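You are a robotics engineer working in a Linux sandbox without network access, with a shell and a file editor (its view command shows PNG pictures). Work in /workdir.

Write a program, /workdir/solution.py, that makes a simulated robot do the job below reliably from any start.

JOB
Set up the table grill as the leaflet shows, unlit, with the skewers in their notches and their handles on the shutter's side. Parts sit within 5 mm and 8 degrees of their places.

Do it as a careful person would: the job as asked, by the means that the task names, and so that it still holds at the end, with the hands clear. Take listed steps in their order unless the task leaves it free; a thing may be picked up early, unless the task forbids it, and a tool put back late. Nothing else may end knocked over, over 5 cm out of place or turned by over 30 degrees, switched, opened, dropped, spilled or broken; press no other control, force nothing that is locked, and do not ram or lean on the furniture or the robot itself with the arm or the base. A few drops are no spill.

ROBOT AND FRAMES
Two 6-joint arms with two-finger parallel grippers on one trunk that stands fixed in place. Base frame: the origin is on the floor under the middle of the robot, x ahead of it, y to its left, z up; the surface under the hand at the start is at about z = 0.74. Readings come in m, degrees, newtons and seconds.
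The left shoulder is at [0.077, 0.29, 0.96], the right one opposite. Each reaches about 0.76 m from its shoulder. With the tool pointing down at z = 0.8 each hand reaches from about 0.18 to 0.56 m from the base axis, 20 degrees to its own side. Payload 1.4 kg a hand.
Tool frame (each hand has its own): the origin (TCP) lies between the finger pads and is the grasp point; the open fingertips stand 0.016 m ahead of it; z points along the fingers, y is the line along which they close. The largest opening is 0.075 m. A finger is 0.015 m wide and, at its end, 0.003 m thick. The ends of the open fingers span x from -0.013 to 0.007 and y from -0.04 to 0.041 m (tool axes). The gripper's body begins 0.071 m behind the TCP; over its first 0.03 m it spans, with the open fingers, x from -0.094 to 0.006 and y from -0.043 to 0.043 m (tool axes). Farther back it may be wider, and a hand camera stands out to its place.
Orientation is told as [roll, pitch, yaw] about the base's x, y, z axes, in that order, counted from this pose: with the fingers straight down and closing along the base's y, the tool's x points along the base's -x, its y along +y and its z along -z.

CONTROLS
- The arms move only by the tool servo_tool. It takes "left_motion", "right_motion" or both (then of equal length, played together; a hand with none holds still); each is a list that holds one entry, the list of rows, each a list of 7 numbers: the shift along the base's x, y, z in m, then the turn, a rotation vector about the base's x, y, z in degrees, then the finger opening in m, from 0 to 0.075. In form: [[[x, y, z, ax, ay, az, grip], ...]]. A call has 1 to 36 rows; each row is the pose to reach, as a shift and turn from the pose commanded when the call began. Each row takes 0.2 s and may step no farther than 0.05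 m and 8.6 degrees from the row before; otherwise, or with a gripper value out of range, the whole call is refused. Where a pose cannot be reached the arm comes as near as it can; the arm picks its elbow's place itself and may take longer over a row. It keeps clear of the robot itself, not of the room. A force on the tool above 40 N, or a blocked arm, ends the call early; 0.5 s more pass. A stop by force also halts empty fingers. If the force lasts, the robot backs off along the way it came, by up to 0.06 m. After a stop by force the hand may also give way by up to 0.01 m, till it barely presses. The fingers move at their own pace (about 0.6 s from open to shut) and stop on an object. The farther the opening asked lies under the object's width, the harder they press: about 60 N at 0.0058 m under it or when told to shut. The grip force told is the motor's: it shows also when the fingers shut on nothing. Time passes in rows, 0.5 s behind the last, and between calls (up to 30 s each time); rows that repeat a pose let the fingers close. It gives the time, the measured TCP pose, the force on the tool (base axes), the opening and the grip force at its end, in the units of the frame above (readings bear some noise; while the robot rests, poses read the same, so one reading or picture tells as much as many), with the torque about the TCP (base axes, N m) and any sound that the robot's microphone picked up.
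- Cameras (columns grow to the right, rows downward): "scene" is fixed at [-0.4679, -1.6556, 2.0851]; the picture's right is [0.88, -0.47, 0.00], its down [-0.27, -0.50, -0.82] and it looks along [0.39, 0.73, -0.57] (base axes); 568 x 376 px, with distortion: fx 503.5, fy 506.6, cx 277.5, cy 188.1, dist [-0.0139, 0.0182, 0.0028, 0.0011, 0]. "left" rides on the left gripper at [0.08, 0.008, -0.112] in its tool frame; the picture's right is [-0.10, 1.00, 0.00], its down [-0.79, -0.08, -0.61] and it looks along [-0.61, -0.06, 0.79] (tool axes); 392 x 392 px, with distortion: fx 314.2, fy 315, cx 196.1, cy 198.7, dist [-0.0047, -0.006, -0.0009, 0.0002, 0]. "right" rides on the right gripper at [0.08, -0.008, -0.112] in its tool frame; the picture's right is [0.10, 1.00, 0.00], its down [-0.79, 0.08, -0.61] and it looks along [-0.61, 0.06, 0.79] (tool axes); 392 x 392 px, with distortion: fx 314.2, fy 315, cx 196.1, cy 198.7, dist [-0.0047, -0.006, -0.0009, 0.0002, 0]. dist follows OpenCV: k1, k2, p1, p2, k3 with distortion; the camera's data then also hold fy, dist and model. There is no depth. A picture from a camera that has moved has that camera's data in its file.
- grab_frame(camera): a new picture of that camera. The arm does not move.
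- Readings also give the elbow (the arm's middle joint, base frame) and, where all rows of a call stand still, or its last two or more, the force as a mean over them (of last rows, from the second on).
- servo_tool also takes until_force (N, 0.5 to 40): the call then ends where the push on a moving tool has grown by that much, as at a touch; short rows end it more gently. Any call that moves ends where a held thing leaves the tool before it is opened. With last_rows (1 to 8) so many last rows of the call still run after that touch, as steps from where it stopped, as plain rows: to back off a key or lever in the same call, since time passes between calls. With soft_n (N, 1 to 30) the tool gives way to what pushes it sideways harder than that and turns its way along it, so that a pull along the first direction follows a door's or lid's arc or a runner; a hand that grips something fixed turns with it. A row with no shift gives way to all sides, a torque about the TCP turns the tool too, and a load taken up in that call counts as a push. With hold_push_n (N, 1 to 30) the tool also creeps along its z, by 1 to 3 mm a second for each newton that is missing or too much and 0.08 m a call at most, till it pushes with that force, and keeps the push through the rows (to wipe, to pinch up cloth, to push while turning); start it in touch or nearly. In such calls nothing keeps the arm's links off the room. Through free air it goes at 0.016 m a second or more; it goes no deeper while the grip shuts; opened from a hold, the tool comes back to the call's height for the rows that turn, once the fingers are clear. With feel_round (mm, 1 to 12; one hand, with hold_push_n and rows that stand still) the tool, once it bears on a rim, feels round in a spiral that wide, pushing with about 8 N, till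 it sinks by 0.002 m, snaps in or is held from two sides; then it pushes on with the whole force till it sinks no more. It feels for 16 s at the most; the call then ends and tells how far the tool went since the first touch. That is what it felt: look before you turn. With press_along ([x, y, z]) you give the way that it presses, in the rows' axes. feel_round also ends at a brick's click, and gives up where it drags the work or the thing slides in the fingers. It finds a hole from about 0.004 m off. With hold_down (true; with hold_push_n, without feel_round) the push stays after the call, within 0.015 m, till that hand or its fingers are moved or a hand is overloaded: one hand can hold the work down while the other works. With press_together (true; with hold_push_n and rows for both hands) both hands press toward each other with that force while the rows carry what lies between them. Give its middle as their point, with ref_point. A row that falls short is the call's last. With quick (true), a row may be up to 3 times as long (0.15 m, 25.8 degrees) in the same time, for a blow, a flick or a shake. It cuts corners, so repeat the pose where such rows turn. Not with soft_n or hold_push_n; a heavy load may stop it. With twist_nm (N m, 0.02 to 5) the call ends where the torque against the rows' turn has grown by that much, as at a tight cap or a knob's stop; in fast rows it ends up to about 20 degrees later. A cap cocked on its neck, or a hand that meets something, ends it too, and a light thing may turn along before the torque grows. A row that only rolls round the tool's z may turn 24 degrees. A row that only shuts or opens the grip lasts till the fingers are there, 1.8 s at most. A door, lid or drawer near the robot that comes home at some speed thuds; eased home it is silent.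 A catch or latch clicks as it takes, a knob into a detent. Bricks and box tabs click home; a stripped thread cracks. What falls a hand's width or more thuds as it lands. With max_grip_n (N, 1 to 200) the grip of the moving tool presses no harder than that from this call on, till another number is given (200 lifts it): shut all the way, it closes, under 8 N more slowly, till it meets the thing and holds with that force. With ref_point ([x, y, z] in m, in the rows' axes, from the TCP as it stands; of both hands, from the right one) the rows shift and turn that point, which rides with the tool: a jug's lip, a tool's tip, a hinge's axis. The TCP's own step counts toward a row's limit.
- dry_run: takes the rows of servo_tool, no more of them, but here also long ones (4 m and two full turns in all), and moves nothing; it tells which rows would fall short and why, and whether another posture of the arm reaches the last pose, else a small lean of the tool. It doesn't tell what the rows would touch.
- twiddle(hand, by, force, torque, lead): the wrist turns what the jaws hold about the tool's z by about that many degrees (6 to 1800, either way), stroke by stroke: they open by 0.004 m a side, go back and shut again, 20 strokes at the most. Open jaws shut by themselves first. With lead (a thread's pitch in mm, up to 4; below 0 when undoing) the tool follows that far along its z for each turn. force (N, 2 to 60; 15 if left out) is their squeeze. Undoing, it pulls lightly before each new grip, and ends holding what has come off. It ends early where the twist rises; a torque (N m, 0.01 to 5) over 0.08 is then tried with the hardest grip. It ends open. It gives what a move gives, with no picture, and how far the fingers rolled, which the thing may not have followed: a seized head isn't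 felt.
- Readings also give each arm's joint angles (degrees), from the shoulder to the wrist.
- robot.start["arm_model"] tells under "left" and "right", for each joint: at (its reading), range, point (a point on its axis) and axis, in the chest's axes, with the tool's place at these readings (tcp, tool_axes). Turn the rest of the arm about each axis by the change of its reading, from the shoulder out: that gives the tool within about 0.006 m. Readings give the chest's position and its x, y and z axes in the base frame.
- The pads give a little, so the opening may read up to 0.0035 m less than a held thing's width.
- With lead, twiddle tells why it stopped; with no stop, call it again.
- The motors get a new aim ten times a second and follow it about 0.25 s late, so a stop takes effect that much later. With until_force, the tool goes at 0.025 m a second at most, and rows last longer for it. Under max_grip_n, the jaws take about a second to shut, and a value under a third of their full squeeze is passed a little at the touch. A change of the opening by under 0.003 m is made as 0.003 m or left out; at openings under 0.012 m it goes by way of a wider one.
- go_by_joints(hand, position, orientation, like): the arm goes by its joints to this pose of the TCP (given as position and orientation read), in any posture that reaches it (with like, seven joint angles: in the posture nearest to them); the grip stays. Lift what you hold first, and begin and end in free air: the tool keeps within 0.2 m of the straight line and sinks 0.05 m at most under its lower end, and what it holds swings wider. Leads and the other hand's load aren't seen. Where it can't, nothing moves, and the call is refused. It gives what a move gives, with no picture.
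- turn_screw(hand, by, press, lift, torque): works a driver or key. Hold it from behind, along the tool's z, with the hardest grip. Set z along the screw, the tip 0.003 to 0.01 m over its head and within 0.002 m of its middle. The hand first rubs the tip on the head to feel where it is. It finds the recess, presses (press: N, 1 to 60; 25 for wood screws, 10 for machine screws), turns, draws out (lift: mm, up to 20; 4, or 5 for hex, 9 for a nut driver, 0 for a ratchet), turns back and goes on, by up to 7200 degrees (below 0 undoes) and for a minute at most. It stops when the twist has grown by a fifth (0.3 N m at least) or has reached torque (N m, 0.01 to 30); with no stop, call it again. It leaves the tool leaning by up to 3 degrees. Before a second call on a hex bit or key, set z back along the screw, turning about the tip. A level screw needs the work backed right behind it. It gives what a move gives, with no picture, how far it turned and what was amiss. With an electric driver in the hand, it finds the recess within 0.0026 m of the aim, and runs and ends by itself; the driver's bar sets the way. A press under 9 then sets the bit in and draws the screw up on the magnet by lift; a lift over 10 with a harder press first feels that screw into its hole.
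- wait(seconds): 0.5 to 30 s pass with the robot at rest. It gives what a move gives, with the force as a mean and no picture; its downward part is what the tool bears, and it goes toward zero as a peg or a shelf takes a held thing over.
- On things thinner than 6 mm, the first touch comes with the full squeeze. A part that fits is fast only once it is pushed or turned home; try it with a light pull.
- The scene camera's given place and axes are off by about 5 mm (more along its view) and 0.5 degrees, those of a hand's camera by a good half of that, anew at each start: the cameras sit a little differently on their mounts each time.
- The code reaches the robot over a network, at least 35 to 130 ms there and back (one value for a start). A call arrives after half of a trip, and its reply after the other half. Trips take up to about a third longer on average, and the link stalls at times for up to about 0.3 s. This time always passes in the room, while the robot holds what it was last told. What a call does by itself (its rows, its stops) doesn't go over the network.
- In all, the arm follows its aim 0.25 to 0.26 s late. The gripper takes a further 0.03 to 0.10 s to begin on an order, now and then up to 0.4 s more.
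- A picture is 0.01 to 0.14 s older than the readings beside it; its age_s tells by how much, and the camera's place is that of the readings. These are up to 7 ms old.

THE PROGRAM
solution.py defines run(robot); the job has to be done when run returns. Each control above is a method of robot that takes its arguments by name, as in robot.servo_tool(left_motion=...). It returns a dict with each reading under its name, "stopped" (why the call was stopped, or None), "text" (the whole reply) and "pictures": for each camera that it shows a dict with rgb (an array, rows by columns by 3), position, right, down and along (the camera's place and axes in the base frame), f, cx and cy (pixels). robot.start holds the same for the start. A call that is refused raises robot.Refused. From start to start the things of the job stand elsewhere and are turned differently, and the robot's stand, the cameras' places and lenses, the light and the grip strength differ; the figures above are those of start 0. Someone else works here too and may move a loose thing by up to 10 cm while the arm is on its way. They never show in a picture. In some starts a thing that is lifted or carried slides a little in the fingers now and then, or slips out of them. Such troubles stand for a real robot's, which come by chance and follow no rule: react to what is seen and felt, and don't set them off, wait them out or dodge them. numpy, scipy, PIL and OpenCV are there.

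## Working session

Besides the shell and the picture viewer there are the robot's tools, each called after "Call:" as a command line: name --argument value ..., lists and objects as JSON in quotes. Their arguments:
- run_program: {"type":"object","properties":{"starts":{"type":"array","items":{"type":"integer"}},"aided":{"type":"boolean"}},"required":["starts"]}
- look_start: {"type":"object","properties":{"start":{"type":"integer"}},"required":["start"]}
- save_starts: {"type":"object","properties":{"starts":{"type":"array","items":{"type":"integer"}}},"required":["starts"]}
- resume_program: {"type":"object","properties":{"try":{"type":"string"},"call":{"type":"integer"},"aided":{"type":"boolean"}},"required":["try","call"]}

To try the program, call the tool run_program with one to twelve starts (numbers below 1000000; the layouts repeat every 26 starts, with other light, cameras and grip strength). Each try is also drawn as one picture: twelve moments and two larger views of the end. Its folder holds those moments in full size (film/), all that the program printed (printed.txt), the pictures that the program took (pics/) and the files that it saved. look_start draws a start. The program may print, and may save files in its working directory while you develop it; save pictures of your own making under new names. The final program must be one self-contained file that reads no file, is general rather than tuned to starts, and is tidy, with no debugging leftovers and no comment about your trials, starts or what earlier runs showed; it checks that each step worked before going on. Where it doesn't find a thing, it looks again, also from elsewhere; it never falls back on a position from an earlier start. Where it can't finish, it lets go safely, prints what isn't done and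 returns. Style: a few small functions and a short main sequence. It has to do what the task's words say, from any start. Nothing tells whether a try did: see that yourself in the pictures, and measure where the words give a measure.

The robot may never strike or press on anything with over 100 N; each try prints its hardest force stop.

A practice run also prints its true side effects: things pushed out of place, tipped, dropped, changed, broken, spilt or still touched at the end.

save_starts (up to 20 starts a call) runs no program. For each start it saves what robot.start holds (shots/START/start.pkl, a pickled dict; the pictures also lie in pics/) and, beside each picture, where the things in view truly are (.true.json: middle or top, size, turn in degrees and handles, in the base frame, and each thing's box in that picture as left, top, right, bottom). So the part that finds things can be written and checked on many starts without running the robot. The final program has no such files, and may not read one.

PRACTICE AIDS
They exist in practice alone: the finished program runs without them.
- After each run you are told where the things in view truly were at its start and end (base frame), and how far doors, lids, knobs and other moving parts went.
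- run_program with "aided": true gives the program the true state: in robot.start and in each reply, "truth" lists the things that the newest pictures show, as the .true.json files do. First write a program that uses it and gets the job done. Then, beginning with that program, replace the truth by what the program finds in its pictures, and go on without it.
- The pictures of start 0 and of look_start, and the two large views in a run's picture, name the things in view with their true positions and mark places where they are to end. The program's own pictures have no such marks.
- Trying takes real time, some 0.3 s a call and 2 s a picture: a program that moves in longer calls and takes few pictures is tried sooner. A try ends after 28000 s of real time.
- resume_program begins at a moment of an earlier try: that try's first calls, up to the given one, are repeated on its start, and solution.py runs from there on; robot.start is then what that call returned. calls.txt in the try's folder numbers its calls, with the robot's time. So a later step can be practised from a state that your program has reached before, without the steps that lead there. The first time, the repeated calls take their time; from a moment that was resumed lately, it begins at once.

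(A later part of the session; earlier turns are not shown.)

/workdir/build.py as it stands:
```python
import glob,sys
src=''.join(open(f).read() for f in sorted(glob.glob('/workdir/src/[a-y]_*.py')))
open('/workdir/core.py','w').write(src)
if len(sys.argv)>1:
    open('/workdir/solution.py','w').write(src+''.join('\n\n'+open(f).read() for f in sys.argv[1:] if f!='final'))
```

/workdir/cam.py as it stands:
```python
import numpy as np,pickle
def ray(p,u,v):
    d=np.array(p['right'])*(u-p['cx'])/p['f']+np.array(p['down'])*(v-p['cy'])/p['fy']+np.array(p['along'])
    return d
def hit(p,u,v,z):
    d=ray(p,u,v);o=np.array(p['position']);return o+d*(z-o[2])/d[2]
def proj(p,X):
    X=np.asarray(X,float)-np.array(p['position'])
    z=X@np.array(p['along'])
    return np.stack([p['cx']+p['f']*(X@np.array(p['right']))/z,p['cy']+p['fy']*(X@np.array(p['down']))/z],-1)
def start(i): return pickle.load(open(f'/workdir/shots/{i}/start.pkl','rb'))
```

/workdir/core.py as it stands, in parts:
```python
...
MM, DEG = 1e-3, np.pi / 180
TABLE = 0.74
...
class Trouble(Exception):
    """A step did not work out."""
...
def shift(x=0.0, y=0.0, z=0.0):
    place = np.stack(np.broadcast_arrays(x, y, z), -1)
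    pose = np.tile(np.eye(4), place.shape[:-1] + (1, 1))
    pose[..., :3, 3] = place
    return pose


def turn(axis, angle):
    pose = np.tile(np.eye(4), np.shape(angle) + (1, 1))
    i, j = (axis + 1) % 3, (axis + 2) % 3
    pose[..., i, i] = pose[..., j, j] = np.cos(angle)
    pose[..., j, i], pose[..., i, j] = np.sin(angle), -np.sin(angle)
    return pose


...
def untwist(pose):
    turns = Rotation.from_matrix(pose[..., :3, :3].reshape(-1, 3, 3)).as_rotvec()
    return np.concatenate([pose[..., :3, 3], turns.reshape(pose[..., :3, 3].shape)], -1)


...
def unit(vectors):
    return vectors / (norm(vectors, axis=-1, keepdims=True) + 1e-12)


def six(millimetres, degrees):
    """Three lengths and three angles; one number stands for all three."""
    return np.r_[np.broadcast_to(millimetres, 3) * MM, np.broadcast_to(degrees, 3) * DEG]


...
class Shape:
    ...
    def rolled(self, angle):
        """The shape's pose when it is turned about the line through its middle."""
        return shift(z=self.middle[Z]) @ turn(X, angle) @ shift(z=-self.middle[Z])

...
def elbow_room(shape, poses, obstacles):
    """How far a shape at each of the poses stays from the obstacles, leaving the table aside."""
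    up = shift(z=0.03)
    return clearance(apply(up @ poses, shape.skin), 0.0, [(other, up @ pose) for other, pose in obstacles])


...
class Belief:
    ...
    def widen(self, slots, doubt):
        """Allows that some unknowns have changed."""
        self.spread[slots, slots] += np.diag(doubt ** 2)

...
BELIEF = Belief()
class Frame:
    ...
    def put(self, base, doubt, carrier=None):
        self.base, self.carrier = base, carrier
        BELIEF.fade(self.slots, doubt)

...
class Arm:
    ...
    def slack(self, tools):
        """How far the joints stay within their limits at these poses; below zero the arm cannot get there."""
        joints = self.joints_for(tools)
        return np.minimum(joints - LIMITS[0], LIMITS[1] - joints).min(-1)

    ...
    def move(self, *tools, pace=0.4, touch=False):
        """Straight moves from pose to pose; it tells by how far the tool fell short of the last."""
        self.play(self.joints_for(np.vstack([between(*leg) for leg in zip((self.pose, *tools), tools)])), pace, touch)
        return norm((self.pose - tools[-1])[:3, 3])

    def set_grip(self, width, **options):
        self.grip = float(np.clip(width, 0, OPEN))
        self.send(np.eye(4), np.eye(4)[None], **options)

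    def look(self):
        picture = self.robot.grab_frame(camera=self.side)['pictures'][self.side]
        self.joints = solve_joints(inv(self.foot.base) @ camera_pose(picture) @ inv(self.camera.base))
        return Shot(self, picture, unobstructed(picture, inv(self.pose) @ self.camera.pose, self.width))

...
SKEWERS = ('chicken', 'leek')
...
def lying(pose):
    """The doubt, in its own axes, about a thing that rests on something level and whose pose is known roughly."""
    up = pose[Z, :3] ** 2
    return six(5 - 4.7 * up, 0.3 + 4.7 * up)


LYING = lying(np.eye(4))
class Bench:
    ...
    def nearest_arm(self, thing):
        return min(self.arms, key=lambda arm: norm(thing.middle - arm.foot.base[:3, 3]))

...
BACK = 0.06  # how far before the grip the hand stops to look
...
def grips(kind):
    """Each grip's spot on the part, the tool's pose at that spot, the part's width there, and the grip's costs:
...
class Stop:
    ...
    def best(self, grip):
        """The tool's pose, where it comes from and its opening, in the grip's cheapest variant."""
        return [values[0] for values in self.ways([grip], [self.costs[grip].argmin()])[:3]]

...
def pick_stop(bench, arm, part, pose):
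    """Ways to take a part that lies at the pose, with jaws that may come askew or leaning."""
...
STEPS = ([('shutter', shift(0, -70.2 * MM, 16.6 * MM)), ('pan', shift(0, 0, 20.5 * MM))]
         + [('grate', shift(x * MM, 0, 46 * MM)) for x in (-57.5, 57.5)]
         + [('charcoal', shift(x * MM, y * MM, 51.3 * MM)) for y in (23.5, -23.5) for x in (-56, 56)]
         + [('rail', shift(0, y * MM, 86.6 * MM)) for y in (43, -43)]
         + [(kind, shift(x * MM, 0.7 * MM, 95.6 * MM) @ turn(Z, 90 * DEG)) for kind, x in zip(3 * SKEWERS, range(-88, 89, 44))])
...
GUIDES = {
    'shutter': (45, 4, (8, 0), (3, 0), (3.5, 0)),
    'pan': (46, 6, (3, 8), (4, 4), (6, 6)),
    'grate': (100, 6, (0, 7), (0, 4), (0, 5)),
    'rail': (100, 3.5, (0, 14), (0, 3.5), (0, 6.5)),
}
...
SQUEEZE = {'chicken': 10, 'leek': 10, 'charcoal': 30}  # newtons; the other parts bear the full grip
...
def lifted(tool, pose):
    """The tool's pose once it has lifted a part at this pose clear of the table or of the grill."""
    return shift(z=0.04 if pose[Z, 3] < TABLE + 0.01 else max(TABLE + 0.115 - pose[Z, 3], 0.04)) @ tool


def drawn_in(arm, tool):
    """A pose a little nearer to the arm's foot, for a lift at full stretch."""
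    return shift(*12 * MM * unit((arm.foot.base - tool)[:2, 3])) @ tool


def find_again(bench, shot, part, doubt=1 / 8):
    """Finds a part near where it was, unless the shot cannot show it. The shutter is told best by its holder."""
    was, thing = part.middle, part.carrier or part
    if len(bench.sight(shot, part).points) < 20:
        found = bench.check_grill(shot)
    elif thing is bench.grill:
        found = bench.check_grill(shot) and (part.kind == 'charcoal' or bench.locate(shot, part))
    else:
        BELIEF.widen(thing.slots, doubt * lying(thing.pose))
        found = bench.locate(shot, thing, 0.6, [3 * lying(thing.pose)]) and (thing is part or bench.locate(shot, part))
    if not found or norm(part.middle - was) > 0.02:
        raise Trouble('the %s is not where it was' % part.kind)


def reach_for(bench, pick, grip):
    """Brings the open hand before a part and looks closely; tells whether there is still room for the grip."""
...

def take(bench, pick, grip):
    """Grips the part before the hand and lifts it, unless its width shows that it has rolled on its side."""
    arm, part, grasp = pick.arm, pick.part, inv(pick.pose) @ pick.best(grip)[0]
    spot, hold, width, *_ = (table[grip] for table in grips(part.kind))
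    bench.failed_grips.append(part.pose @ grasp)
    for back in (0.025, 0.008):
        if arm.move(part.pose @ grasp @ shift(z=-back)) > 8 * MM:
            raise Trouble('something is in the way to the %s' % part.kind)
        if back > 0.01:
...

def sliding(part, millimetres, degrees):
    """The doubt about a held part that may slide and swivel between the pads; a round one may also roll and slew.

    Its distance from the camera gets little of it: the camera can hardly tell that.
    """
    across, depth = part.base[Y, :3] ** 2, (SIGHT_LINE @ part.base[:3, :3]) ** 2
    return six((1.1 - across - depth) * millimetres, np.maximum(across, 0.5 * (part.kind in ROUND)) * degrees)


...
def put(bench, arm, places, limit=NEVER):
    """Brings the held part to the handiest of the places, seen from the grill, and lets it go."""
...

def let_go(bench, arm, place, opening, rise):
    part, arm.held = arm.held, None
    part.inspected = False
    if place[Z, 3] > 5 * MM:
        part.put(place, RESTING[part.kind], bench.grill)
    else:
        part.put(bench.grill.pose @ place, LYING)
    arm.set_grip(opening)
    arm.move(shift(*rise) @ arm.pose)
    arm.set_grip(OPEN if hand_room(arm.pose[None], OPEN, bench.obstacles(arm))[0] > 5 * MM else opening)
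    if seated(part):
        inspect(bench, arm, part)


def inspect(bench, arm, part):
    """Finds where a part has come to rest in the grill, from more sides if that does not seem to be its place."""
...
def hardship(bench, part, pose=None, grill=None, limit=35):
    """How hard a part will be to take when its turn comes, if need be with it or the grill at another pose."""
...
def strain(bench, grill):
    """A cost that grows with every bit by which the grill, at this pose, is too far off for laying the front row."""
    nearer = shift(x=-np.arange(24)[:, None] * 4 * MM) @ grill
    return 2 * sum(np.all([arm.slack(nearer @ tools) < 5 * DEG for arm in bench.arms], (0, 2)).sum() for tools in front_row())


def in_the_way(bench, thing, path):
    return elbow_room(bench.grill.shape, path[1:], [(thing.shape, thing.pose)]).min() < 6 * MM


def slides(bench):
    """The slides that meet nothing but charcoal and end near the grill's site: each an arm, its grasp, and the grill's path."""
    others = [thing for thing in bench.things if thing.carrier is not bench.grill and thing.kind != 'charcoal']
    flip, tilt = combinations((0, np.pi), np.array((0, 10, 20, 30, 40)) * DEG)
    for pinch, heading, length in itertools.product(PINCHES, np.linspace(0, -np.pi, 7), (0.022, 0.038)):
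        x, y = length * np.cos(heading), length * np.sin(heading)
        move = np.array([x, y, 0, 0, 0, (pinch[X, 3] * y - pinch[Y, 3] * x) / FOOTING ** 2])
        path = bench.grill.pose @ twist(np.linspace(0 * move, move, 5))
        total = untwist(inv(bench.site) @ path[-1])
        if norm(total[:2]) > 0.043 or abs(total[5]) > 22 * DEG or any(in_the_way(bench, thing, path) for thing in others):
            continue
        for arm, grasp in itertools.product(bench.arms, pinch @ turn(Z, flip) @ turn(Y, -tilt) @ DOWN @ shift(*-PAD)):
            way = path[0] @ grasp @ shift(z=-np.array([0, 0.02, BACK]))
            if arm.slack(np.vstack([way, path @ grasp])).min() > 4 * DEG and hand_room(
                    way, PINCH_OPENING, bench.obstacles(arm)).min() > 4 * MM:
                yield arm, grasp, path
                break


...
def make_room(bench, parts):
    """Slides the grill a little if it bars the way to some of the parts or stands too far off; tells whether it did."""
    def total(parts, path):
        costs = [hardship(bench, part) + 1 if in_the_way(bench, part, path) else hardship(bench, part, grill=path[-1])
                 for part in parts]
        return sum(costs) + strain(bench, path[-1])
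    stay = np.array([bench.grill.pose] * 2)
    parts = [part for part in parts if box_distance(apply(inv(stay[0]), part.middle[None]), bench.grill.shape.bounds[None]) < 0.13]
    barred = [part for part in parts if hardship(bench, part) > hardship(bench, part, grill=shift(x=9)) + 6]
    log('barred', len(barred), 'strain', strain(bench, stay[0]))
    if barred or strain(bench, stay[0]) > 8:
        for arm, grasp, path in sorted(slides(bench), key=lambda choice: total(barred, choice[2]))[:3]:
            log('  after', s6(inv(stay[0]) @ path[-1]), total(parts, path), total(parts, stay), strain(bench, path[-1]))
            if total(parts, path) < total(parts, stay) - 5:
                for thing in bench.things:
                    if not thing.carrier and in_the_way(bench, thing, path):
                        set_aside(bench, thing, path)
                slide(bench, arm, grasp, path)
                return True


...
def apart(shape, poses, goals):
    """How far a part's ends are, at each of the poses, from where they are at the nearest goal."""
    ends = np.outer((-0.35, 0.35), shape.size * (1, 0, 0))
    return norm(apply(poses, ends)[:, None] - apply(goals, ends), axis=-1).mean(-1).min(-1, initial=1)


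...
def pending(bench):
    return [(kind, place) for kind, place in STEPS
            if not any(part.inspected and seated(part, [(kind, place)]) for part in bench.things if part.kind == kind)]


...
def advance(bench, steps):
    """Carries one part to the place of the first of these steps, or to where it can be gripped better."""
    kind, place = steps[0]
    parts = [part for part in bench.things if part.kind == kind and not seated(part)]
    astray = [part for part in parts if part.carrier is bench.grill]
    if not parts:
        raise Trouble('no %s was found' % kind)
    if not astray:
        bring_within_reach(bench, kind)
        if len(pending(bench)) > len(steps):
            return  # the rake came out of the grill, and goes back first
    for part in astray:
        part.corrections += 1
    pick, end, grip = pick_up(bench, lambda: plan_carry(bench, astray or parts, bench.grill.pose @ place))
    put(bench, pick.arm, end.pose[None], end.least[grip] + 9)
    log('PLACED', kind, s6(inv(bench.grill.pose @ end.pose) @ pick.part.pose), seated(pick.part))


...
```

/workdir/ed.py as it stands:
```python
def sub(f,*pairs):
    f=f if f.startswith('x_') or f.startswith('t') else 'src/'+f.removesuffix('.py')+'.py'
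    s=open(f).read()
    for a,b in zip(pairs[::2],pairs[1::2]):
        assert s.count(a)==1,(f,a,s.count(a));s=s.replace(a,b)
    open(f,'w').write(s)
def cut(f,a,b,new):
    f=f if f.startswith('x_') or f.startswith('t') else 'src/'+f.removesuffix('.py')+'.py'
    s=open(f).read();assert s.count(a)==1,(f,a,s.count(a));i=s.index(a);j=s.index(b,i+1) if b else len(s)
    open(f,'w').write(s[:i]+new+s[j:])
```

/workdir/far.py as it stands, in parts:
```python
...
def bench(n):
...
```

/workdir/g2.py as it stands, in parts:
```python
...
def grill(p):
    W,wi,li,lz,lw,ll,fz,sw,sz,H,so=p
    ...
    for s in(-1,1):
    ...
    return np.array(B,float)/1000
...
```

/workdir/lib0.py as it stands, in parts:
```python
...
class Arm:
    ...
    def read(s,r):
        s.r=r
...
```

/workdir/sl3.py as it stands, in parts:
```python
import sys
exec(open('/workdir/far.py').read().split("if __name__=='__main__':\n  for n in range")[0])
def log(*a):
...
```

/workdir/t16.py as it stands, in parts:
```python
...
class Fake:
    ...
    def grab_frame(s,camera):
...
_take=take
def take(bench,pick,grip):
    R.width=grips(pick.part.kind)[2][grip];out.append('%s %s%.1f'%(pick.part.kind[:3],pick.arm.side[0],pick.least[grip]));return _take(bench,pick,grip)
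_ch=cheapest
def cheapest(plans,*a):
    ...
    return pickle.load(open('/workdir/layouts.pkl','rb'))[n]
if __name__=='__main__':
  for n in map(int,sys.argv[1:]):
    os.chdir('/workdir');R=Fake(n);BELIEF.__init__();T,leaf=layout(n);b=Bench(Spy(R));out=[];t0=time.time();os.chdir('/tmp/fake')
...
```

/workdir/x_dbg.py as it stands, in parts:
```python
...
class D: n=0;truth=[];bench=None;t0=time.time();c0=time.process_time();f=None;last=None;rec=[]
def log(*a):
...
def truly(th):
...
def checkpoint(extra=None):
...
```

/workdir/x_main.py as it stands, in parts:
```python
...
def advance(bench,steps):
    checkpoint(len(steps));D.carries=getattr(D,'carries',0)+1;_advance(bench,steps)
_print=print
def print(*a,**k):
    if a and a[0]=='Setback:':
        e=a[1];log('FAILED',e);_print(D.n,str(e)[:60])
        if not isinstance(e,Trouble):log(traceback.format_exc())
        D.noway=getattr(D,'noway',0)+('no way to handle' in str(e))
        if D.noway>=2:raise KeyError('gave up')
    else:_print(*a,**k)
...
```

```bash
cd /workdir; cat x_tow.py; cat > /tmp/e6.py <<'EOF'
from ed import *
sub('i_slide','''        costs = [hardship(bench, part) + 1 if in_the_way(bench, part, path) else hardship(bench, part, grill=path[-1])
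                 for part in parts]
        return sum(costs) + strain(bench, path[-1])
''','''        blocking = [thing for thing in bench.things if thing.kind == 'charcoal' and in_the_way(bench, thing, path)]
        return (sum(hardship(bench, part, grill=path[-1]) for part in parts if part not in blocking)
                + sum(hardship(bench, part) + 1 for part in blocking) + strain(bench, path[-1]))
''',"    return elbow_room(bench.grill.shape, path[1:], [(thing.shape, thing.pose)]).min() < 6 * MM",
"    return thing.carrier is not bench.grill and elbow_room(bench.grill.shape, path[1:], [(thing.shape, thing.pose)]).min() < 6 * MM",
"if thing.carrier is not bench.grill and thing.kind != 'charcoal']","if thing.kind != 'charcoal']",
"if not thing.carrier and in_the_way(bench, thing, path):","if in_the_way(bench, thing, path):")
cut('h_hand','def take(bench, pick, grip):','def sliding(','''def take(bench, pick, grip, squeeze):
    """Grips the part before the hand, unless its width shows that it has rolled on its side."""
    arm, part, grasp = pick.arm, pick.part, inv(pick.pose) @ pick.best(grip)[0]
    spot, hold, width, *_ = (table[grip] for table in grips(part.kind))
    bench.failed_grips.append(part.pose @ grasp)
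    for back in (0.025, 0.008):
        if arm.move(part.pose @ grasp @ shift(z=-back)) > 8 * MM:
            raise Trouble('something is in the way to the %s' % part.kind)
        if back > 0.01:
            find_again(bench, arm.look(), part)
    if arm.move(part.pose @ grasp) > 5 * MM:
        raise Trouble('the fingers did not get round the %s' % part.kind)
    pose, opening = turn(Y, untwist(inv(arm.pose) @ part.pose @ grasp)[3 + Y]) @ inv(hold), arm.grip
    pose[:3, 3] = (inv(arm.pose) @ part.pose @ spot)[:3, 3] * (1, 0, 1)
    arm.set_grip(0, max_grip_n=squeeze or SQUEEZE.get(part.kind, 200))
    if part.kind in SKEWERS and not part.carrier and 16 * MM < arm.width < 22 * MM < 0.85 * width:
        arm.set_grip(opening)
        arm.move(arm.pose @ shift(z=-BACK))
        pose = shift(z=3.5 * MM) @ part.pose @ part.shape.rolled(90 * DEG)
        part.put(pose, lying(pose))
        return False
    if not 0.9 * width - 4 * MM < arm.width < width + 6 * MM:
        raise Trouble('the %s was not gripped well' % part.kind)
    arm.held, part.origin = part, part.pose
    part.put(pose @ inv(spot), six(0.3, 0.5) if part.kind in GUIDES else six(0.6, 1.5), arm)
    BELIEF.widen(part.slots, sliding(part, 1.5, 1.2))
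    return True


def seize(bench, plan, squeeze=None):
    """Grips a part as planned, and plans again if a close look calls for it; returns the carry's stops and its grip."""
    for _ in range(4):
        (pick, end), grip = plan()
        if reach_for(bench, pick, grip) and take(bench, pick, grip, squeeze):
            return pick, end, grip
    raise Trouble('no room to grip the %s' % pick.part.kind)


def pick_up(bench, plan):
    """Grips a part and lifts it; at full stretch the lift leans towards the arm's foot."""
    pick, end, grip = seize(bench, plan)
    arm, origin = pick.arm, pick.part.origin
    up = lifted(arm.pose, origin)
    inward = unit((arm.foot.base - up)[:2, 3]) * (origin[Z, 3] < TABLE + 0.01 and arm.slack(up) < 5 * DEG)
    arm.move(shift(*12 * MM * inward) @ up)
    bench.failed_grips.pop()
    return pick, end, grip


''')
cut('h_hand','def drawn_in(','def find_again(','')
sub('h_hand',"def let_go(",'''def shove(bench, part, place):
    """Moves a stick of charcoal that lies close to its place the rest of the way, barely raising it."""
    def plan():
        return cheapest([[(pick_stop(bench, arm, part, part.pose), pick_stop(bench, arm, part, bench.grill.pose @ place))]
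                         for arm in bench.arms])[1:]
    place = place @ turn(Z, np.pi * (part.base[X, X] < 0))
    pick, end, grip = seize(bench, plan, SHOVE[0])
    arm, (_, rise, opening), up = pick.arm, pick.best(grip), shift(z=SHOVE[1])
    goal = bench.grill.pose @ place @ inv(part.pose) @ arm.pose
    arm.move(up @ arm.pose, up @ goal, goal, pace=0.1)
    for _ in range(3):
        log('  shoved', (arm.pose - goal)[:3, 3] * 1000)
        if norm((arm.pose - goal)[:2, 3]) > MM:
            arm.move(goal)
    bench.failed_grips.pop()
    let_go(bench, arm, place, opening, rise)


SHOVE = [10, 2 * MM]


def let_go(''')
sub('j_main',"""        part.corrections += 1
""","""        part.corrections += 1
        if kind == 'charcoal' and apart(part.shape, part.pose[None], bench.grill.pose @ place @ turn(Z, np.array((0, np.pi)))) < 0.018:
            return shove(bench, part, place)
""")
sub('t16.py',"def take(bench,pick,grip):","def take(bench,pick,grip,*a):","return _take(bench,pick,grip)","return _take(bench,pick,grip,*a)")
sub('x_main.py','D.noway>=2','D.noway>=5')
EOF
PYTHONPATH=. python /tmp/e6.py; python build.py; ls runs/024_start93/ck runs/025_start120/ck runs/024_start102/ck; grep -E "CHECKPOINT" runs/024_start102/log.txt runs/025_start120/log.txt | cut -c1-90
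```

```text
def grip_test(bench,arm,part,x,z,w,lean,skew,squeeze):
    tilt,flip=combinations(np.arange(-20,50,5),(0,180))
    H=shift(x*MM,0,z*MM)@turn(Z,(flip+skew)*DEG)@turn(X,lean*DEG*np.cos(flip*DEG))@turn(Y,-tilt*DEG)@DOWN@shift(*-PAD);op=(w/np.cos(skew*DEG)+9+.4*abs(skew))*MM
    tools=part.pose@H;dn=np.array([5.5*MM,op/2+2.5*MM,TIP])*abs(tools[:,Z,:3]);rise=(part.pose[Z,3]+4*MM-tools[:,Z,3]+dn.sum(-1)).clip(0,5*MM);tools=shift(z=rise)@tools
    ok=np.flatnonzero((arm.slack(tools)>0)&(hand_room(tools,op,bench.obstacles(arm,part))>0.5*MM))
    if not len(ok):print('  no way',part.kind,x,lean);return
    i=ok[abs(tilt[ok]).argmin()];g=inv(part.pose)@tools[i]
    arm.set_grip(op);bench.go(arm,arm.joints_for(part.pose@g@shift(z=-BACK)));find_again(bench,arm.look(),part,LYING/2)
    arm.move(part.pose@g@shift(z=-.025));find_again(bench,arm.look(),part,LYING/5)
    arm.move(part.pose@g@shift(z=-.008));m=arm.move(part.pose@g);t0=arm.pose
    arm.set_grip(0,max_grip_n=squeeze);w1=arm.width;arm.look();a=true_of(part)[1]
    arm.move(shift(z=.03)@t0);arm.robot.wait(seconds=3);arm.look();b=true_of(part)[1]
    arm.move(shift(z=.002)@t0);arm.set_grip(op);arm.move(arm.pose@shift(z=-.05));shot=arm.look();c=true_of(part)[1]
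    print(' ',part.kind,'x',x,'lean',lean,'skew',skew,'tilt',tilt[i],'rise %.1f miss %.1f w %.1f'%(rise[i]*1000,m*1000,w1*1000),'|',' '.join('z%.0f y%.0f t%d'%(t['centre'][2]*1000-740,t['yaw'],t['tilt']) for t in(a,b,c)))
    t=c;T=shift(t['centre'][0],t['centre'][1],t['foot_top_z'][0])@turn(Z,t['yaw']*DEG+90*DEG)@shift(0.017)
    P=bench.grill.pose@inv(D.G)@T;part.put(shift(*P[:2,3],part.pose[Z,3])@turn(Z,np.arctan2(P[1,0],P[0,0])),LYING)
def slide_test(bench,arm,end,d):
    grill=bench.grill;tilt,flip=combinations(np.arange(-20,50,5),(0,180))
    tools=grill.pose@shift(end*.122,0,.091)@turn(Z,(90+flip)*DEG)@turn(Y,-tilt*DEG)@DOWN@shift(*-PAD)
    ok=np.flatnonzero((arm.slack(tools)>3*DEG)&(hand_room(tools,.032,bench.obstacles(arm))>3*MM));i=ok[abs(tilt[ok]).argmin()];g=inv(grill.pose)@tools[i]
    arm.set_grip(.032);bench.go(arm,arm.joints_for(grill.pose@g@shift(z=-BACK)));bench.check_grill(arm.look());G0=D.G
    arm.move(grill.pose@g@shift(z=-.01));arm.move(grill.pose@g);arm.set_grip(0,max_grip_n=200);f0=arm.force
    d=np.array(d)*MM;w=end*.122*d[1]/(.09**2+.122**2);new=grill.pose@shift(d[0],d[1]-w*end*.122)@turn(Z,w);target=new@g;lag=np.zeros(3)
    for _ in range(3):
        arm.move(shift(*lag)@target,pace=.15,touch=True);lag+=(target-arm.pose)[:3,3]*(1,1,0);arm.look();print('   lag',lag*1000,'F',arm.force-f0,s6(inv(G0)@D.G),true_of(grill)[1]['tilt'])
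    arm.move(arm.pose);arm.set_grip(.032);arm.move(shift(z=.05)@arm.pose);arm.look();print('  planned',s6(inv(grill.pose)@new),'true',s6(inv(G0)@D.G))
    grill.put(grill.pose@inv(G0)@D.G,LYING);bench.find_grill()
def run(robot):
    robot=Spy(robot);bench=Bench(robot)
    bench.find_grill();bench.find_things();checkpoint()
    def near(p):return min(bench.arms,key=lambda a:norm(p.middle-a.foot.base[:3,3]))
    def inward(p):return -np.sign(p.pose[:2,1]@(near(p).foot.base[:2,3]-p.middle[:2]))
    s=min((t for t in bench.things if t.kind in SKEWERS and t.pose[Z,3]<TABLE+.002),key=lambda p:-abs(apply(inv(bench.grill.pose),p.middle[None])[0,0]));i=inward(s)
    for t in[(0,11.5,28,24*i,0,10),(0,11.5,28,32*i,0,10),(-85,10.5,9,32*i,0,10),(0,11.5,28,24*i,20,10),(54,10.5,3.5,40*i,0,10)]:
        try:grip_test(bench,near(s),s,*t)
        except Trouble as e:print('  trouble',e);back_off(bench)
    try:
        slide_test(bench,bench.arms[0],-1,(15,-25));slide_test(bench,bench.arms[0],-1,(-15,25))
    except Trouble as e:print('  trouble',e);back_off(bench)
    for a in bench.arms:bench.go(a,PARKED)
runs/024_start102/ck:
117.pkl
143.pkl
189.pkl
237.pkl
267.pkl
300.pkl
327.pkl
354.pkl
36.pkl
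381.pkl
431.pkl
456.pkl
482.pkl
507.pkl
534.pkl
559.pkl
62.pkl
91.pkl

runs/024_start93/ck:
121.pkl
150.pkl
186.pkl
213.pkl
261.pkl
289.pkl
317.pkl
345.pkl
36.pkl
374.pkl
403.pkl
431.pkl
457.pkl
482.pkl
507.pkl
533.pkl
61.pkl
89.pkl

runs/025_start120/ck:
1028.pkl
1206.pkl
1396.pkl
149.pkl
181.pkl
209.pkl
256.pkl
285.pkl
354.pkl
402.pkl
430.pkl
461.pkl
47.pkl
493.pkl
525.pkl
552.pkl
576.pkl
608.pkl
675.pkl
725.pkl
73.pkl
870.pkl
995.pkl
runs/024_start102/log.txt:[36] CHECKPOINT 15 cpu 13 wall 93
runs/024_start102/log.txt:[62] CHECKPOINT 14 cpu 16 wall 170
runs/024_start102/log.txt:[91] CHECKPOINT 13 cpu 23 wall 249
runs/024_start102/log.txt:[117] CHECKPOINT 12 cpu 30 wall 326
runs/024_start102/log.txt:[143] CHECKPOINT 11 cpu 35 wall 394
runs/024_start102/log.txt:[189] CHECKPOINT 10 cpu 73 wall 574
runs/024_start102/log.txt:[237] CHECKPOINT 9 cpu 125 wall 802
runs/024_start102/log.txt:[267] CHECKPOINT 8 cpu 133 wall 876
runs/024_start102/log.txt:[300] CHECKPOINT 8 cpu 143 wall 960
runs/024_start102/log.txt:[327] CHECKPOINT 7 cpu 149 wall 1016
runs/024_start102/log.txt:[354] CHECKPOINT 6 cpu 155 wall 1091
runs/024_start102/log.txt:[381] CHECKPOINT 5 cpu 160 wall 1172
runs/024_start102/log.txt:[431] CHECKPOINT 5 cpu 172 wall 1311
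runs/024_start102/log.txt:[456] CHECKPOINT 4 cpu 177 wall 1375
runs/024_start102/log.txt:[482] CHECKPOINT 3 cpu 183 wall 1447
runs/024_start102/log.txt:[507] CHECKPOINT 2 cpu 188 wall 1515
runs/024_start102/log.txt:[534] CHECKPOINT 1 cpu 195 wall 1590
runs/024_start102/log.txt:[559] CHECKPOINT 1 cpu 204 wall 1666
runs/025_start120/log.txt:[47] CHECKPOINT 15 cpu 31 wall 122
runs/025_start120/log.txt:[73] CHECKPOINT 14 cpu 38 wall 198
runs/025_start120/log.txt:[149] CHECKPOINT 14 cpu 66 wall 387
runs/025_start120/log.txt:[181] CHECKPOINT 13 cpu 77 wall 467
runs/025_start120/log.txt:[209] CHECKPOINT 12 cpu 86 wall 526
runs/025_start120/log.txt:[256] CHECKPOINT 12 cpu 100 wall 629
runs/025_start120/log.txt:[285] CHECKPOINT 11 cpu 106 wall 705
runs/025_start120/log.txt:[354] CHECKPOINT 11 cpu 149 wall 928
runs/025_start120/log.txt:[402] CHECKPOINT 11 cpu 187 wall 1139
runs/025_start120/log.txt:[430] CHECKPOINT 10 cpu 193 wall 1195
runs/025_start120/log.txt:[461] CHECKPOINT 10 cpu 210 wall 1280
runs/025_start120/log.txt:[493] CHECKPOINT 10 cpu 220 wall 1346
runs/025_start120/log.txt:[525] CHECKPOINT 10 cpu 227 wall 1403
runs/025_start120/log.txt:[552] CHECKPOINT 9 cpu 237 wall 1458
runs/025_start120/log.txt:[576] CHECKPOINT 9 cpu 275 wall 1572
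runs/025_start120/log.txt:[608] CHECKPOINT 9 cpu 306 wall 1676
runs/025_start120/log.txt:[675] CHECKPOINT 9 cpu 345 wall 1869
runs/025_start120/log.txt:[725] CHECKPOINT 9 cpu 383 wall 2033
runs/025_start120/log.txt:[870] CHECKPOINT 9 cpu 437 wall 2352
runs/025_start120/log.txt:[995] CHECKPOINT 9 cpu 516 wall 2715
runs/025_start120/log.txt:[1028] CHECKPOINT 9 cpu 557 wall 2831
runs/025_start120/log.txt:[1206] CHECKPOINT 9 cpu 615 wall 3286
runs/025_start120/log.txt:[1396] CHECKPOINT 9 cpu 680 wall 3818
```

```bash
cd /workdir; cat > x_shv.py <<'EOF'
_adv2=advance
def advance(bench,steps):
    if len(steps)==7 and bench.site[X,3]<.55 and not getattr(D,'shv',0):
        D.shv=1;rng=np.random.default_rng(D.n)
        for i,(_,place) in enumerate(STEPS[4:8]):
            part=min((t for t in bench.things if t.kind=='charcoal'),key=lambda t:norm((t.base-place)[:3,3]))
            for k in range(4):
                SHOVE[:]=[(10,2*MM),(5,.5*MM)][(k//2+i)%2];a=rng.uniform(0,7)
                off=np.array([6*np.cos(a),5*np.sin(a),rng.uniform(-7,7)])*(k%2==0)
                log('SHOVE',i,SHOVE[0],off,'from',truly(part))
                shove(bench,part,place@shift(*off[:2]*MM)@turn(Z,off[2]*DEG))
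                if not part.inspected:inspect(bench,bench.nearest_arm(part),part)
        SHOVE[:]=10,2*MM
        return
    _adv2(bench,steps)
_lg2=let_go
def let_go(bench,arm,*a):
    if getattr(D,'shv',0) and arm.held.kind=='charcoal':arm.robot.grab_frame(camera=arm.side)
    return _lg2(bench,arm,*a)
EOF
cat > sv4.py <<'EOF'
import sys
exec(open('/workdir/far.py').read().split("if __name__=='__main__':\n  for n in range")[0])
def log(*a):
    if a[0] in('  shoved','PLACED'):print('    ',*a,flush=True)
for n in map(int,sys.argv[1:]):
    out=[];b=bench(n);t=time.time();print(n)
    for k,pl in STEPS[:8]:
        p=next(t for t in b.things if t.kind==k and t.carrier is not b.grill);p.put(pl,LYING,b.grill);p.inspected=True
    for p in [t for t in b.things if t.kind=='charcoal'][:3]:
        p.put(p.base@shift(.005,.006)@turn(Z,3.2),LYING,b.grill);advance(b,pending(b));print(len(pending(b)),out,time.time()-t)
EOF
export OMP_NUM_THREADS=1; (timeout 300 python sv4.py 0 13 > /tmp/c0.txt 2>&1 & timeout 300 python t16.py 2 > /tmp/c1.txt 2>&1; wait); cat /tmp/c0.txt /tmp/c1.txt
```

```text
0
       shoved [-0. -0. -0.]
       shoved [-0. -0. -0.]
       shoved [-0. -0. -0.]
7 ['cha l4.8'] 7.2585906982421875
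       shoved [ 0.  0. -0.]
       shoved [ 0.  0. -0.]
       shoved [ 0.  0. -0.]
7 ['cha l4.8', 'cha r3.4'] 9.850141525268555
       shoved [0. 0. 0.]
       shoved [0. 0. 0.]
       shoved [0. 0. 0.]
7 ['cha l4.8', 'cha r3.4', 'cha l1.9'] 12.819346189498901
13
       shoved [0. 0. 0.]
       shoved [0. 0. 0.]
       shoved [0. 0. 0.]
7 ['cha l4.9'] 4.7934300899505615
       shoved [ 0. -0.  0.]
       shoved [ 0. -0.  0.]
       shoved [ 0. -0.  0.]
7 ['cha l4.9', 'cha l4.9'] 9.345191955566406
       shoved [ 0. -0. -0.]
       shoved [ 0. -0. -0.]
       shoved [ 0. -0. -0.]
7 ['cha l4.9', 'cha l4.9', 'cha l6.9'] 20.161052703857422
2 100 363MB |1.7 shu l0.0 |0.9 pan r0.9 |0.2 gra l0.1 |0.3 gra r0.3 |1.6 cha l1.5 |2.4 cha r1.8 |1.8 cha l1.0 |6.7 cha r0.0 |2.6 cha r1.0 |0.3 rai l0.0 |0.2 rai l0.0 |0.0 chi l0.0 |0.0 lee l0.0 |0.0 chi l0.0 |1.9 lee l1.2 |0.3 chi l0.3
```

```bash
cd /workdir; PYTHONPATH=. python - <<'EOF'
from ed import *
sub('x_main.py',"    checkpoint(len(steps));","    if D.n>1100:raise KeyError('gave up')\n    checkpoint(len(steps));")
EOF
python build.py x_dbg.py x_main.py x_shv.py; cp -r src /tmp/src_026; python -c "import solution"
```

```text
(no output)
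```

Call:
run_program --starts '[138,146,153,130,132,137,144]' --aided true

```text
start 138: the program ran to its end; ended at 2612 s after 1114 calls; force stops 0; side effects: none; picture: runs/026_start138/film.png
truly, at the start (base frame, m): ash pan middle [0.727, -0.309, 0.752], turned -81.0 degrees; fire grate middle [0.428, -0.237, 0.752], turned -87.0 degrees; fire grate middle [0.56, -0.264, 0.752], turned -81.0 degrees; charcoal stick middle [0.415, -0.363, 0.751], turned 5.0 degrees; charcoal stick middle [0.585, -0.396, 0.751], turned -25.0 degrees; charcoal stick middle [0.509, 0.039, 0.751], turned -88.0 degrees; charcoal stick middle [0.506, -0.07, 0.751], turned -93.0 degrees; vent shutter middle [0.414, 0.271, 0.766], turned -107.0 degrees; skewer rail middle [0.402, -0.018, 0.752], turned -90.0 degrees; skewer rail middle [0.455, -0.017, 0.752], turned -85.0 degrees; chicken skewer middle [0.49, 0.225, 0.754], turned 0.0 degrees; leek skewer middle [0.609, 0.225, 0.754], turned 175.0 degrees; chicken skewer middle [0.538, 0.225, 0.754], turned 0.0 degrees; leek skewer middle [0.682, 0.225, 0.754], turned 0.0 degrees; chicken skewer middle [0.75, 0.158, 0.75], turned -171.0 degrees; shutter holder middle [0.414, 0.271, 0.748], turned -107.0 degrees
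truly, at the end (base frame, m): fire grate middle [0.581, -0.102, 0.798], turned 76.0 degrees; fire grate middle [0.609, 0.01, 0.798], turned -104.0 degrees; charcoal stick middle [0.601, -0.108, 0.803], turned 74.0 degrees; charcoal stick middle [0.632, 0.001, 0.803], turned 74.0 degrees; charcoal stick middle [0.589, 0.013, 0.803], turned -101.0 degrees; charcoal stick middle [0.56, -0.094, 0.803], turned 78.0 degrees; vent shutter middle [0.525, -0.027, 0.779], turned -104.0 degrees; skewer rail middle [0.552, -0.035, 0.839], turned -104.0 degrees; skewer rail middle [0.636, -0.055, 0.839], turned -104.0 degrees; chicken skewer middle [0.577, -0.041, 0.846], turned -104.0 degrees; leek skewer middle [0.589, 0.002, 0.846], turned -105.0 degrees; chicken skewer middle [0.599, 0.044, 0.846], turned -104.0 degrees; leek skewer middle [0.446, 0.016, 0.75], turned 9.0 degrees; chicken skewer middle [0.771, 0.29, 0.75], turned 119.0 degrees; shutter holder middle [0.414, 0.27, 0.748], turned -107.0 degrees
312 no way to handle the charcoal
354 no way to handle the charcoal
396 no way to handle the charcoal
557 the chicken is not where it was
619 no free way for the left arm
681 no free way for the left arm
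847 stopped in row 5 (left hand): the held thing left the tool; 
929 no way to handle the chicken
left 2 carries 25
14 seen; char 3.1, char 3.1, char 3.3, char 5.3, chic 315.2 43/0, leek 172.2 -67/0

start 146: the program did not end by itself; ended at 1229 s after 488 calls; force stops 0; side effects: gr rail0 is still touched; picture: runs/026_start146/film.png
truly, at the start (base frame, m): ash pan middle [0.72, -0.291, 0.752], turned -87.0 degrees; fire grate middle [0.438, -0.254, 0.752], turned -84.0 degrees; fire grate middle [0.557, -0.24, 0.752], turned -89.0 degrees; charcoal stick middle [0.447, -0.356, 0.751], turned 160.0 degrees; charcoal stick middle [0.606, -0.394, 0.751], turned 20.0 degrees; charcoal stick middle [0.751, 0.072, 0.751], turned 142.0 degrees; charcoal stick middle [0.494, -0.11, 0.751], turned -102.0 degrees; vent shutter middle [0.402, 0.227, 0.766], turned -109.0 degrees; skewer rail middle [0.393, 0.024, 0.752], turned -92.0 degrees; skewer rail middle [0.449, -0.024, 0.752], turned -89.0 degrees; chicken skewer middle [0.484, 0.227, 0.754], turned 2.0 degrees; leek skewer middle [0.654, 0.261, 0.754], turned 3.0 degrees; chicken skewer middle [0.532, 0.229, 0.754], turned 2.0 degrees; leek skewer middle [0.789, 0.241, 0.75], turned 16.0 degrees; chicken skewer middle [0.58, 0.231, 0.754], turned 2.0 degrees; shutter holder middle [0.402, 0.227, 0.748], turned -109.0 degrees
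truly, at the end (base frame, m): fire grate middle [0.571, -0.091, 0.798], turned -85.0 degrees; fire grate middle [0.563, 0.02, 0.798], turned -85.0 degrees; charcoal stick middle [0.585, 0.023, 0.803], turned 90.0 degrees; charcoal stick middle [0.597, -0.09, 0.803], turned 94.0 degrees; charcoal stick middle [0.724, 0.049, 0.751], turned 121.0 degrees; charcoal stick middle [0.537, 0.015, 0.803], turned -80.0 degrees; vent shutter middle [0.498, -0.042, 0.779], turned 95.0 degrees; skewer rail middle [0.621, 0.108, 0.83], turned -50.0 degrees; skewer rail middle [0.449, -0.024, 0.752], turned -89.0 degrees; chicken skewer middle [0.484, 0.227, 0.754], turned 2.0 degrees; leek skewer middle [0.654, 0.261, 0.754], turned 3.0 degrees; chicken skewer middle [0.532, 0.229, 0.754], turned 2.0 degrees; leek skewer middle [0.789, 0.241, 0.75], turned 16.0 degrees; chicken skewer middle [0.58, 0.231, 0.754], turned 2.0 degrees; skewer platter middle [0.58, 0.23, 0.744], turned -88.0 degrees; clay table grill middle [0.562, -0.036, 0.79], turned -85.0 degrees
306 no way to handle the charcoal
436 no way to handle the charcoal

start 153: the program ran to its end; ended at 1915 s after 770 calls; force stops 0; side effects: none; picture: runs/026_start153/film.png
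truly, at the start (base frame, m): ash pan middle [0.684, -0.203, 0.752], turned -102.0 degrees; fire grate middle [0.435, -0.161, 0.752], turned -94.0 degrees; fire grate middle [0.556, -0.179, 0.752], turned -90.0 degrees; charcoal stick middle [0.441, -0.306, 0.751], turned -12.0 degrees; charcoal stick middle [0.551, -0.296, 0.751], turned 5.0 degrees; charcoal stick middle [0.763, 0.041, 0.751], turned 73.0 degrees; charcoal stick middle [0.5, 0.019, 0.751], turned -93.0 degrees; vent shutter middle [0.396, 0.329, 0.766], turned -105.0 degrees; skewer rail middle [0.387, 0.12, 0.752], turned -90.0 degrees; skewer rail middle [0.443, 0.044, 0.752], turned -82.0 degrees; chicken skewer middle [0.478, 0.316, 0.754], turned 2.0 degrees; leek skewer middle [0.622, 0.32, 0.754], turned 2.0 degrees; chicken skewer middle [0.526, 0.317, 0.754], turned 2.0 degrees; leek skewer middle [0.774, 0.241, 0.75], turned 17.0 degrees; chicken skewer middle [0.574, 0.319, 0.754], turned 2.0 degrees; shutter holder middle [0.396, 0.329, 0.748], turned -105.0 degrees
truly, at the end (base frame, m): ash pan middle [0.596, 0.067, 0.772], turned -76.0 degrees; fire grate middle [0.582, 0.126, 0.798], turned -76.0 degrees; fire grate middle [0.608, 0.013, 0.798], turned -77.0 degrees; charcoal stick middle [0.562, 0.117, 0.803], turned -75.0 degrees; charcoal stick middle [0.631, 0.023, 0.803], turned 103.0 degrees; charcoal stick middle [0.768, 0.026, 0.751], turned 27.0 degrees; charcoal stick middle [0.607, 0.13, 0.803], turned -79.0 degrees; vent shutter middle [0.527, 0.052, 0.779], turned 104.0 degrees; skewer rail middle [0.422, 0.061, 0.752], turned -86.0 degrees; skewer rail middle [0.443, 0.044, 0.752], turned -82.0 degrees; chicken skewer middle [0.478, 0.316, 0.754], turned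 2.0 degrees; leek skewer middle [0.622, 0.32, 0.754], turned 2.0 degrees; chicken skewer middle [0.526, 0.317, 0.754], turned 2.0 degrees; leek skewer middle [0.774, 0.241, 0.75], turned 17.0 degrees; chicken skewer middle [0.574, 0.319, 0.754], turned 2.0 degrees; shutter holder middle [0.395, 0.329, 0.748], turned -106.0 degrees
311 no free way for the left arm
363 no way to handle the charcoal
407 no free way for the left arm
461 no free way for the left arm
534 no way to handle the rail
587 the fingers did not get round the wall of the grill
646 no free way for the left arm
708 no free way for the left arm
Not in place: charcoal, rail, rail, chicken, leek, chicken, leek, chicken
left 8 carries 16
15 seen; char 146.9 -77/0, char 3.4, char 3.8, char 4.1, chic 193.3 78/0, chic 193.4 78/0, chic 205.8 78/0, grat 3.6, leek 238.2 78/0, leek 264.0 -87/0, rail 140.3 -6/0, rail 156.7 -10/0

start 130: the program ran to its end; ended at 2040 s after 1054 calls; force stops 0; side effects: none; picture: runs/026_start130/film.png
truly, at the start (base frame, m): ash pan middle [0.57, -0.258, 0.752], turned -84.0 degrees; fire grate middle [0.273, -0.205, 0.752], turned 126.0 degrees; fire grate middle [0.419, -0.192, 0.752], turned -92.0 degrees; charcoal stick middle [0.293, -0.326, 0.751], turned -14.0 degrees; charcoal stick middle [0.45, -0.353, 0.751], turned 6.0 degrees; charcoal stick middle [0.593, -0.063, 0.751], turned 124.0 degrees; charcoal stick middle [0.342, 0.009, 0.751], turned -69.0 degrees; vent shutter middle [0.251, 0.286, 0.766], turned -91.0 degrees; skewer rail middle [0.249, 0.02, 0.752], turned 96.0 degrees; skewer rail middle [0.296, 0.013, 0.752], turned -90.0 degrees; chicken skewer middle [0.335, 0.241, 0.754], turned 176.0 degrees; leek skewer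 middle [0.484, 0.276, 0.754], turned 0.0 degrees; chicken skewer middle [0.447, 0.44, 0.75], turned -70.0 degrees; leek skewer middle [0.532, 0.276, 0.754], turned 0.0 degrees; chicken skewer middle [0.606, 0.209, 0.75], turned 170.0 degrees; clay table grill middle [0.46, 0.013, 0.79], turned -90.0 degrees
truly, at the end (base frame, m): charcoal stick middle [0.491, -0.041, 0.803], turned 91.0 degrees; charcoal stick middle [0.488, 0.069, 0.803], turned -93.0 degrees; vent shutter middle [0.397, 0.013, 0.779], turned -90.0 degrees; skewer rail middle [0.423, 0.012, 0.839], turned 90.0 degrees; skewer rail middle [0.509, 0.011, 0.839], turned -90.0 degrees; chicken skewer middle [0.45, 0.101, 0.846], turned -90.0 degrees; leek skewer middle [0.45, 0.055, 0.846], turned -90.0 degrees; chicken skewer middle [0.449, 0.013, 0.846], turned -90.0 degrees; leek skewer middle [0.449, -0.032, 0.846], turned -90.0 degrees; chicken skewer middle [0.449, -0.075, 0.846], turned -90.0 degrees; shutter holder middle [0.251, 0.286, 0.748], turned -91.0 degrees; drilled slat middle [0.256, -0.479, 0.75], turned 0.0 degrees; drilled slat middle [0.312, -0.479, 0.75], turned 0.0 degrees; skewer platter middle [0.436, 0.275, 0.744], turned -90.0 degrees; drilled slat middle [0.368, -0.479, 0.75], turned 0.0 degrees; drilled slat middle [0.424, -0.479, 0.75], turned 0.0 degrees
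282 stopped in row 8 (right hand): the held thing left the tool;
733 the fingers did not get round the charcoal
985 the chicken is not where it was
The grill is set up.
left 0 carries 22
13 seen; char 3.2

start 132: the program ran to its end; ended at 1536 s after 880 calls; force stops 0; side effects: none; picture: runs/026_start132/film.png
truly, at the start (base frame, m): ash pan middle [0.57, -0.197, 0.752], turned 89.0 degrees; fire grate middle [0.281, -0.158, 0.752], turned 114.0 degrees; fire grate middle [0.428, -0.162, 0.752], turned -86.0 degrees; charcoal stick middle [0.28, -0.29, 0.751], turned -2.0 degrees; charcoal stick middle [0.397, -0.278, 0.751], turned 24.0 degrees; charcoal stick middle [0.36, 0.121, 0.751], turned -90.0 degrees; charcoal stick middle [0.351, 0.018, 0.751], turned -90.0 degrees; vent shutter middle [0.268, 0.321, 0.766], turned -106.0 degrees; skewer rail middle [0.267, 0.057, 0.752], turned -88.0 degrees; skewer rail middle [0.317, 0.065, 0.752], turned -90.0 degrees; chicken skewer middle [0.369, 0.373, 0.754], turned -13.0 degrees; leek skewer middle [0.51, 0.341, 0.754], turned -13.0 degrees; chicken skewer middle [0.416, 0.362, 0.754], turned -13.0 degrees; leek skewer middle [0.604, 0.169, 0.75], turned -15.0 degrees; chicken skewer middle [0.463, 0.351, 0.754], turned -13.0 degrees; clay table grill middle [0.46, 0.063, 0.79], turned -90.0 degrees
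truly, at the end (base frame, m): fire grate middle [0.467, 0.007, 0.798], turned -90.0 degrees; charcoal stick middle [0.491, 0.004, 0.803], turned 93.0 degrees; charcoal stick middle [0.491, 0.119, 0.803], turned -90.0 degrees; vent shutter middle [0.397, 0.063, 0.779], turned 90.0 degrees; skewer rail middle [0.509, 0.063, 0.839], turned 90.0 degrees; skewer rail middle [0.424, 0.063, 0.839], turned -90.0 degrees; chicken skewer middle [0.45, 0.151, 0.846], turned -90.0 degrees; leek skewer middle [0.449, 0.108, 0.846], turned -90.0 degrees; chicken skewer middle [0.451, 0.064, 0.846], turned -90.0 degrees; leek skewer middle [0.449, 0.019, 0.846], turned -90.0 degrees; chicken skewer middle [0.45, -0.026, 0.846], turned -90.0 degrees; shutter holder middle [0.268, 0.321, 0.748], turned -105.0 degrees; drilled slat middle [0.256, -0.429, 0.75], turned 0.0 degrees; drilled slat middle [0.312, -0.429, 0.75], turned 0.0 degrees; drilled slat middle [0.368, -0.429, 0.75], turned 0.0 degrees; drilled slat middle [0.424, -0.429, 0.75], turned 0.0 degrees
178 the charcoal is not where it was
The grill is set up.
left 0 carries 17
15 seen; char 3.6, grat 3.3

start 137: the program ran to its end; ended at 1297 s after 648 calls; force stops 0; side effects: none; picture: runs/026_start137/film.png
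truly, at the start (base frame, m): ash pan middle [0.717, -0.212, 0.752], turned -84.0 degrees; fire grate middle [0.325, -0.179, 0.752], turned 91.0 degrees; fire grate middle [0.45, -0.176, 0.752], turned -81.0 degrees; charcoal stick middle [0.291, -0.268, 0.751], turned -6.0 degrees; charcoal stick middle [0.398, -0.293, 0.751], turned -172.0 degrees; charcoal stick middle [0.392, 0.114, 0.751], turned -81.0 degrees; charcoal stick middle [0.629, 0.185, 0.751], turned -104.0 degrees; vent shutter middle [0.305, 0.337, 0.766], turned -106.0 degrees; skewer rail middle [0.301, 0.097, 0.752], turned -97.0 degrees; skewer rail middle [0.342, 0.073, 0.752], turned -90.0 degrees; chicken skewer middle [0.397, 0.379, 0.754], turned -7.0 degrees; leek skewer middle [0.539, 0.361, 0.754], turned -7.0 degrees; chicken skewer middle [0.444, 0.373, 0.754], turned -7.0 degrees; leek skewer middle [0.592, 0.337, 0.754], turned -9.0 degrees; chicken skewer middle [0.492, 0.367, 0.754], turned -7.0 degrees; shutter holder middle [0.305, 0.337, 0.748], turned -106.0 degrees
truly, at the end (base frame, m): fire grate middle [0.514, 0.122, 0.798], turned 90.0 degrees; fire grate middle [0.517, 0.006, 0.798], turned -90.0 degrees; charcoal stick middle [0.54, 0.005, 0.803], turned -91.0 degrees; charcoal stick middle [0.541, 0.12, 0.803], turned -93.0 degrees; charcoal stick middle [0.495, 0.007, 0.803], turned 91.0 degrees; vent shutter middle [0.447, 0.062, 0.779], turned 90.0 degrees; skewer rail middle [0.559, 0.063, 0.839], turned 90.0 degrees; skewer rail middle [0.474, 0.062, 0.839], turned -90.0 degrees; chicken skewer middle [0.5, 0.063, 0.846], turned -89.0 degrees; leek skewer middle [0.499, 0.106, 0.846], turned -90.0 degrees; chicken skewer middle [0.5, -0.026, 0.846],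 turned -90.0 degrees; leek skewer middle [0.501, 0.018, 0.846], turned -90.0 degrees; chicken skewer middle [0.499, 0.151, 0.846], turned -90.0 degrees; shutter holder middle [0.305, 0.337, 0.748], turned -106.0 degrees; drilled slat middle [0.306, -0.429, 0.75], turned 0.0 degrees; drilled slat middle [0.362, -0.429, 0.75], turned 0.0 degrees
244 no way to handle the charcoal
396 the fingers did not get round the charcoal
The grill is set up.
left 0 carries 17
14 seen; char 3.1, grat 3.3

start 144: the program ran to its end; ended at 1676 s after 894 calls; force stops 0; side effects: none; picture: runs/026_start144/film.png
truly, at the start (base frame, m): ash pan middle [0.514, 0.472, 0.752], turned -46.0 degrees; fire grate middle [0.409, 0.134, 0.752], turned -18.0 degrees; fire grate middle [0.533, 0.238, 0.752], turned -39.0 degrees; charcoal stick middle [0.467, -0.002, 0.751], turned -43.0 degrees; charcoal stick middle [0.663, 0.291, 0.751], turned 85.0 degrees; charcoal stick middle [0.229, 0.404, 0.751], turned -45.0 degrees; charcoal stick middle [0.593, 0.339, 0.751], turned 53.0 degrees; vent shutter middle [0.044, 0.477, 0.766], turned -40.0 degrees; skewer rail middle [0.224, 0.286, 0.752], turned -42.0 degrees; skewer rail middle [0.254, 0.321, 0.752], turned -42.0 degrees; chicken skewer middle [0.093, 0.538, 0.754], turned 44.0 degrees; leek skewer middle [0.194, 0.645, 0.754], turned -130.0 degrees; chicken skewer middle [0.127, 0.571, 0.754], turned 44.0 degrees; leek skewer middle [0.319, 0.674, 0.75], turned -126.0 degrees; chicken skewer middle [0.162, 0.604, 0.754], turned 44.0 degrees; shutter holder middle [0.044, 0.477, 0.748], turned -40.0 degrees
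truly, at the end (base frame, m): ash pan middle [0.39, 0.408, 0.772], turned 135.0 degrees; fire grate middle [0.43, 0.369, 0.798], turned -45.0 degrees; fire grate middle [0.351, 0.452, 0.798], turned -45.0 degrees; charcoal stick middle [0.447, 0.388, 0.803], turned -45.0 degrees; charcoal stick middle [0.411, 0.351, 0.803], turned -44.0 degrees; charcoal stick middle [0.367, 0.465, 0.803], turned -44.0 degrees; charcoal stick middle [0.335, 0.433, 0.803], turned -44.0 degrees; vent shutter middle [0.343, 0.36, 0.779], turned 135.0 degrees; skewer rail middle [0.361, 0.378, 0.839], turned 135.0 degrees; skewer rail middle [0.423, 0.439, 0.839], turned -45.0 degrees; chicken skewer middle [0.443, 0.336, 0.846], turned -45.0 degrees; leek skewer middle [0.411, 0.367, 0.846], turned -45.0 degrees; chicken skewer middle [0.38, 0.398, 0.846], turned -45.0 degrees; leek skewer middle [0.348, 0.427, 0.846], turned -46.0 degrees; chicken skewer middle [0.318, 0.459, 0.846], turned -45.0 degrees; clay table grill middle [0.388, 0.405, 0.79], turned -45.0 degrees
557 something is in the way to the charcoal
614 the rail is not where it was
646 the rail is not where it was
678 the rail is not where it was
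707 no way to handle the rail
The grill is set up.
left 0 carries 21
15 seen; char 4.2, grat 3.8
```

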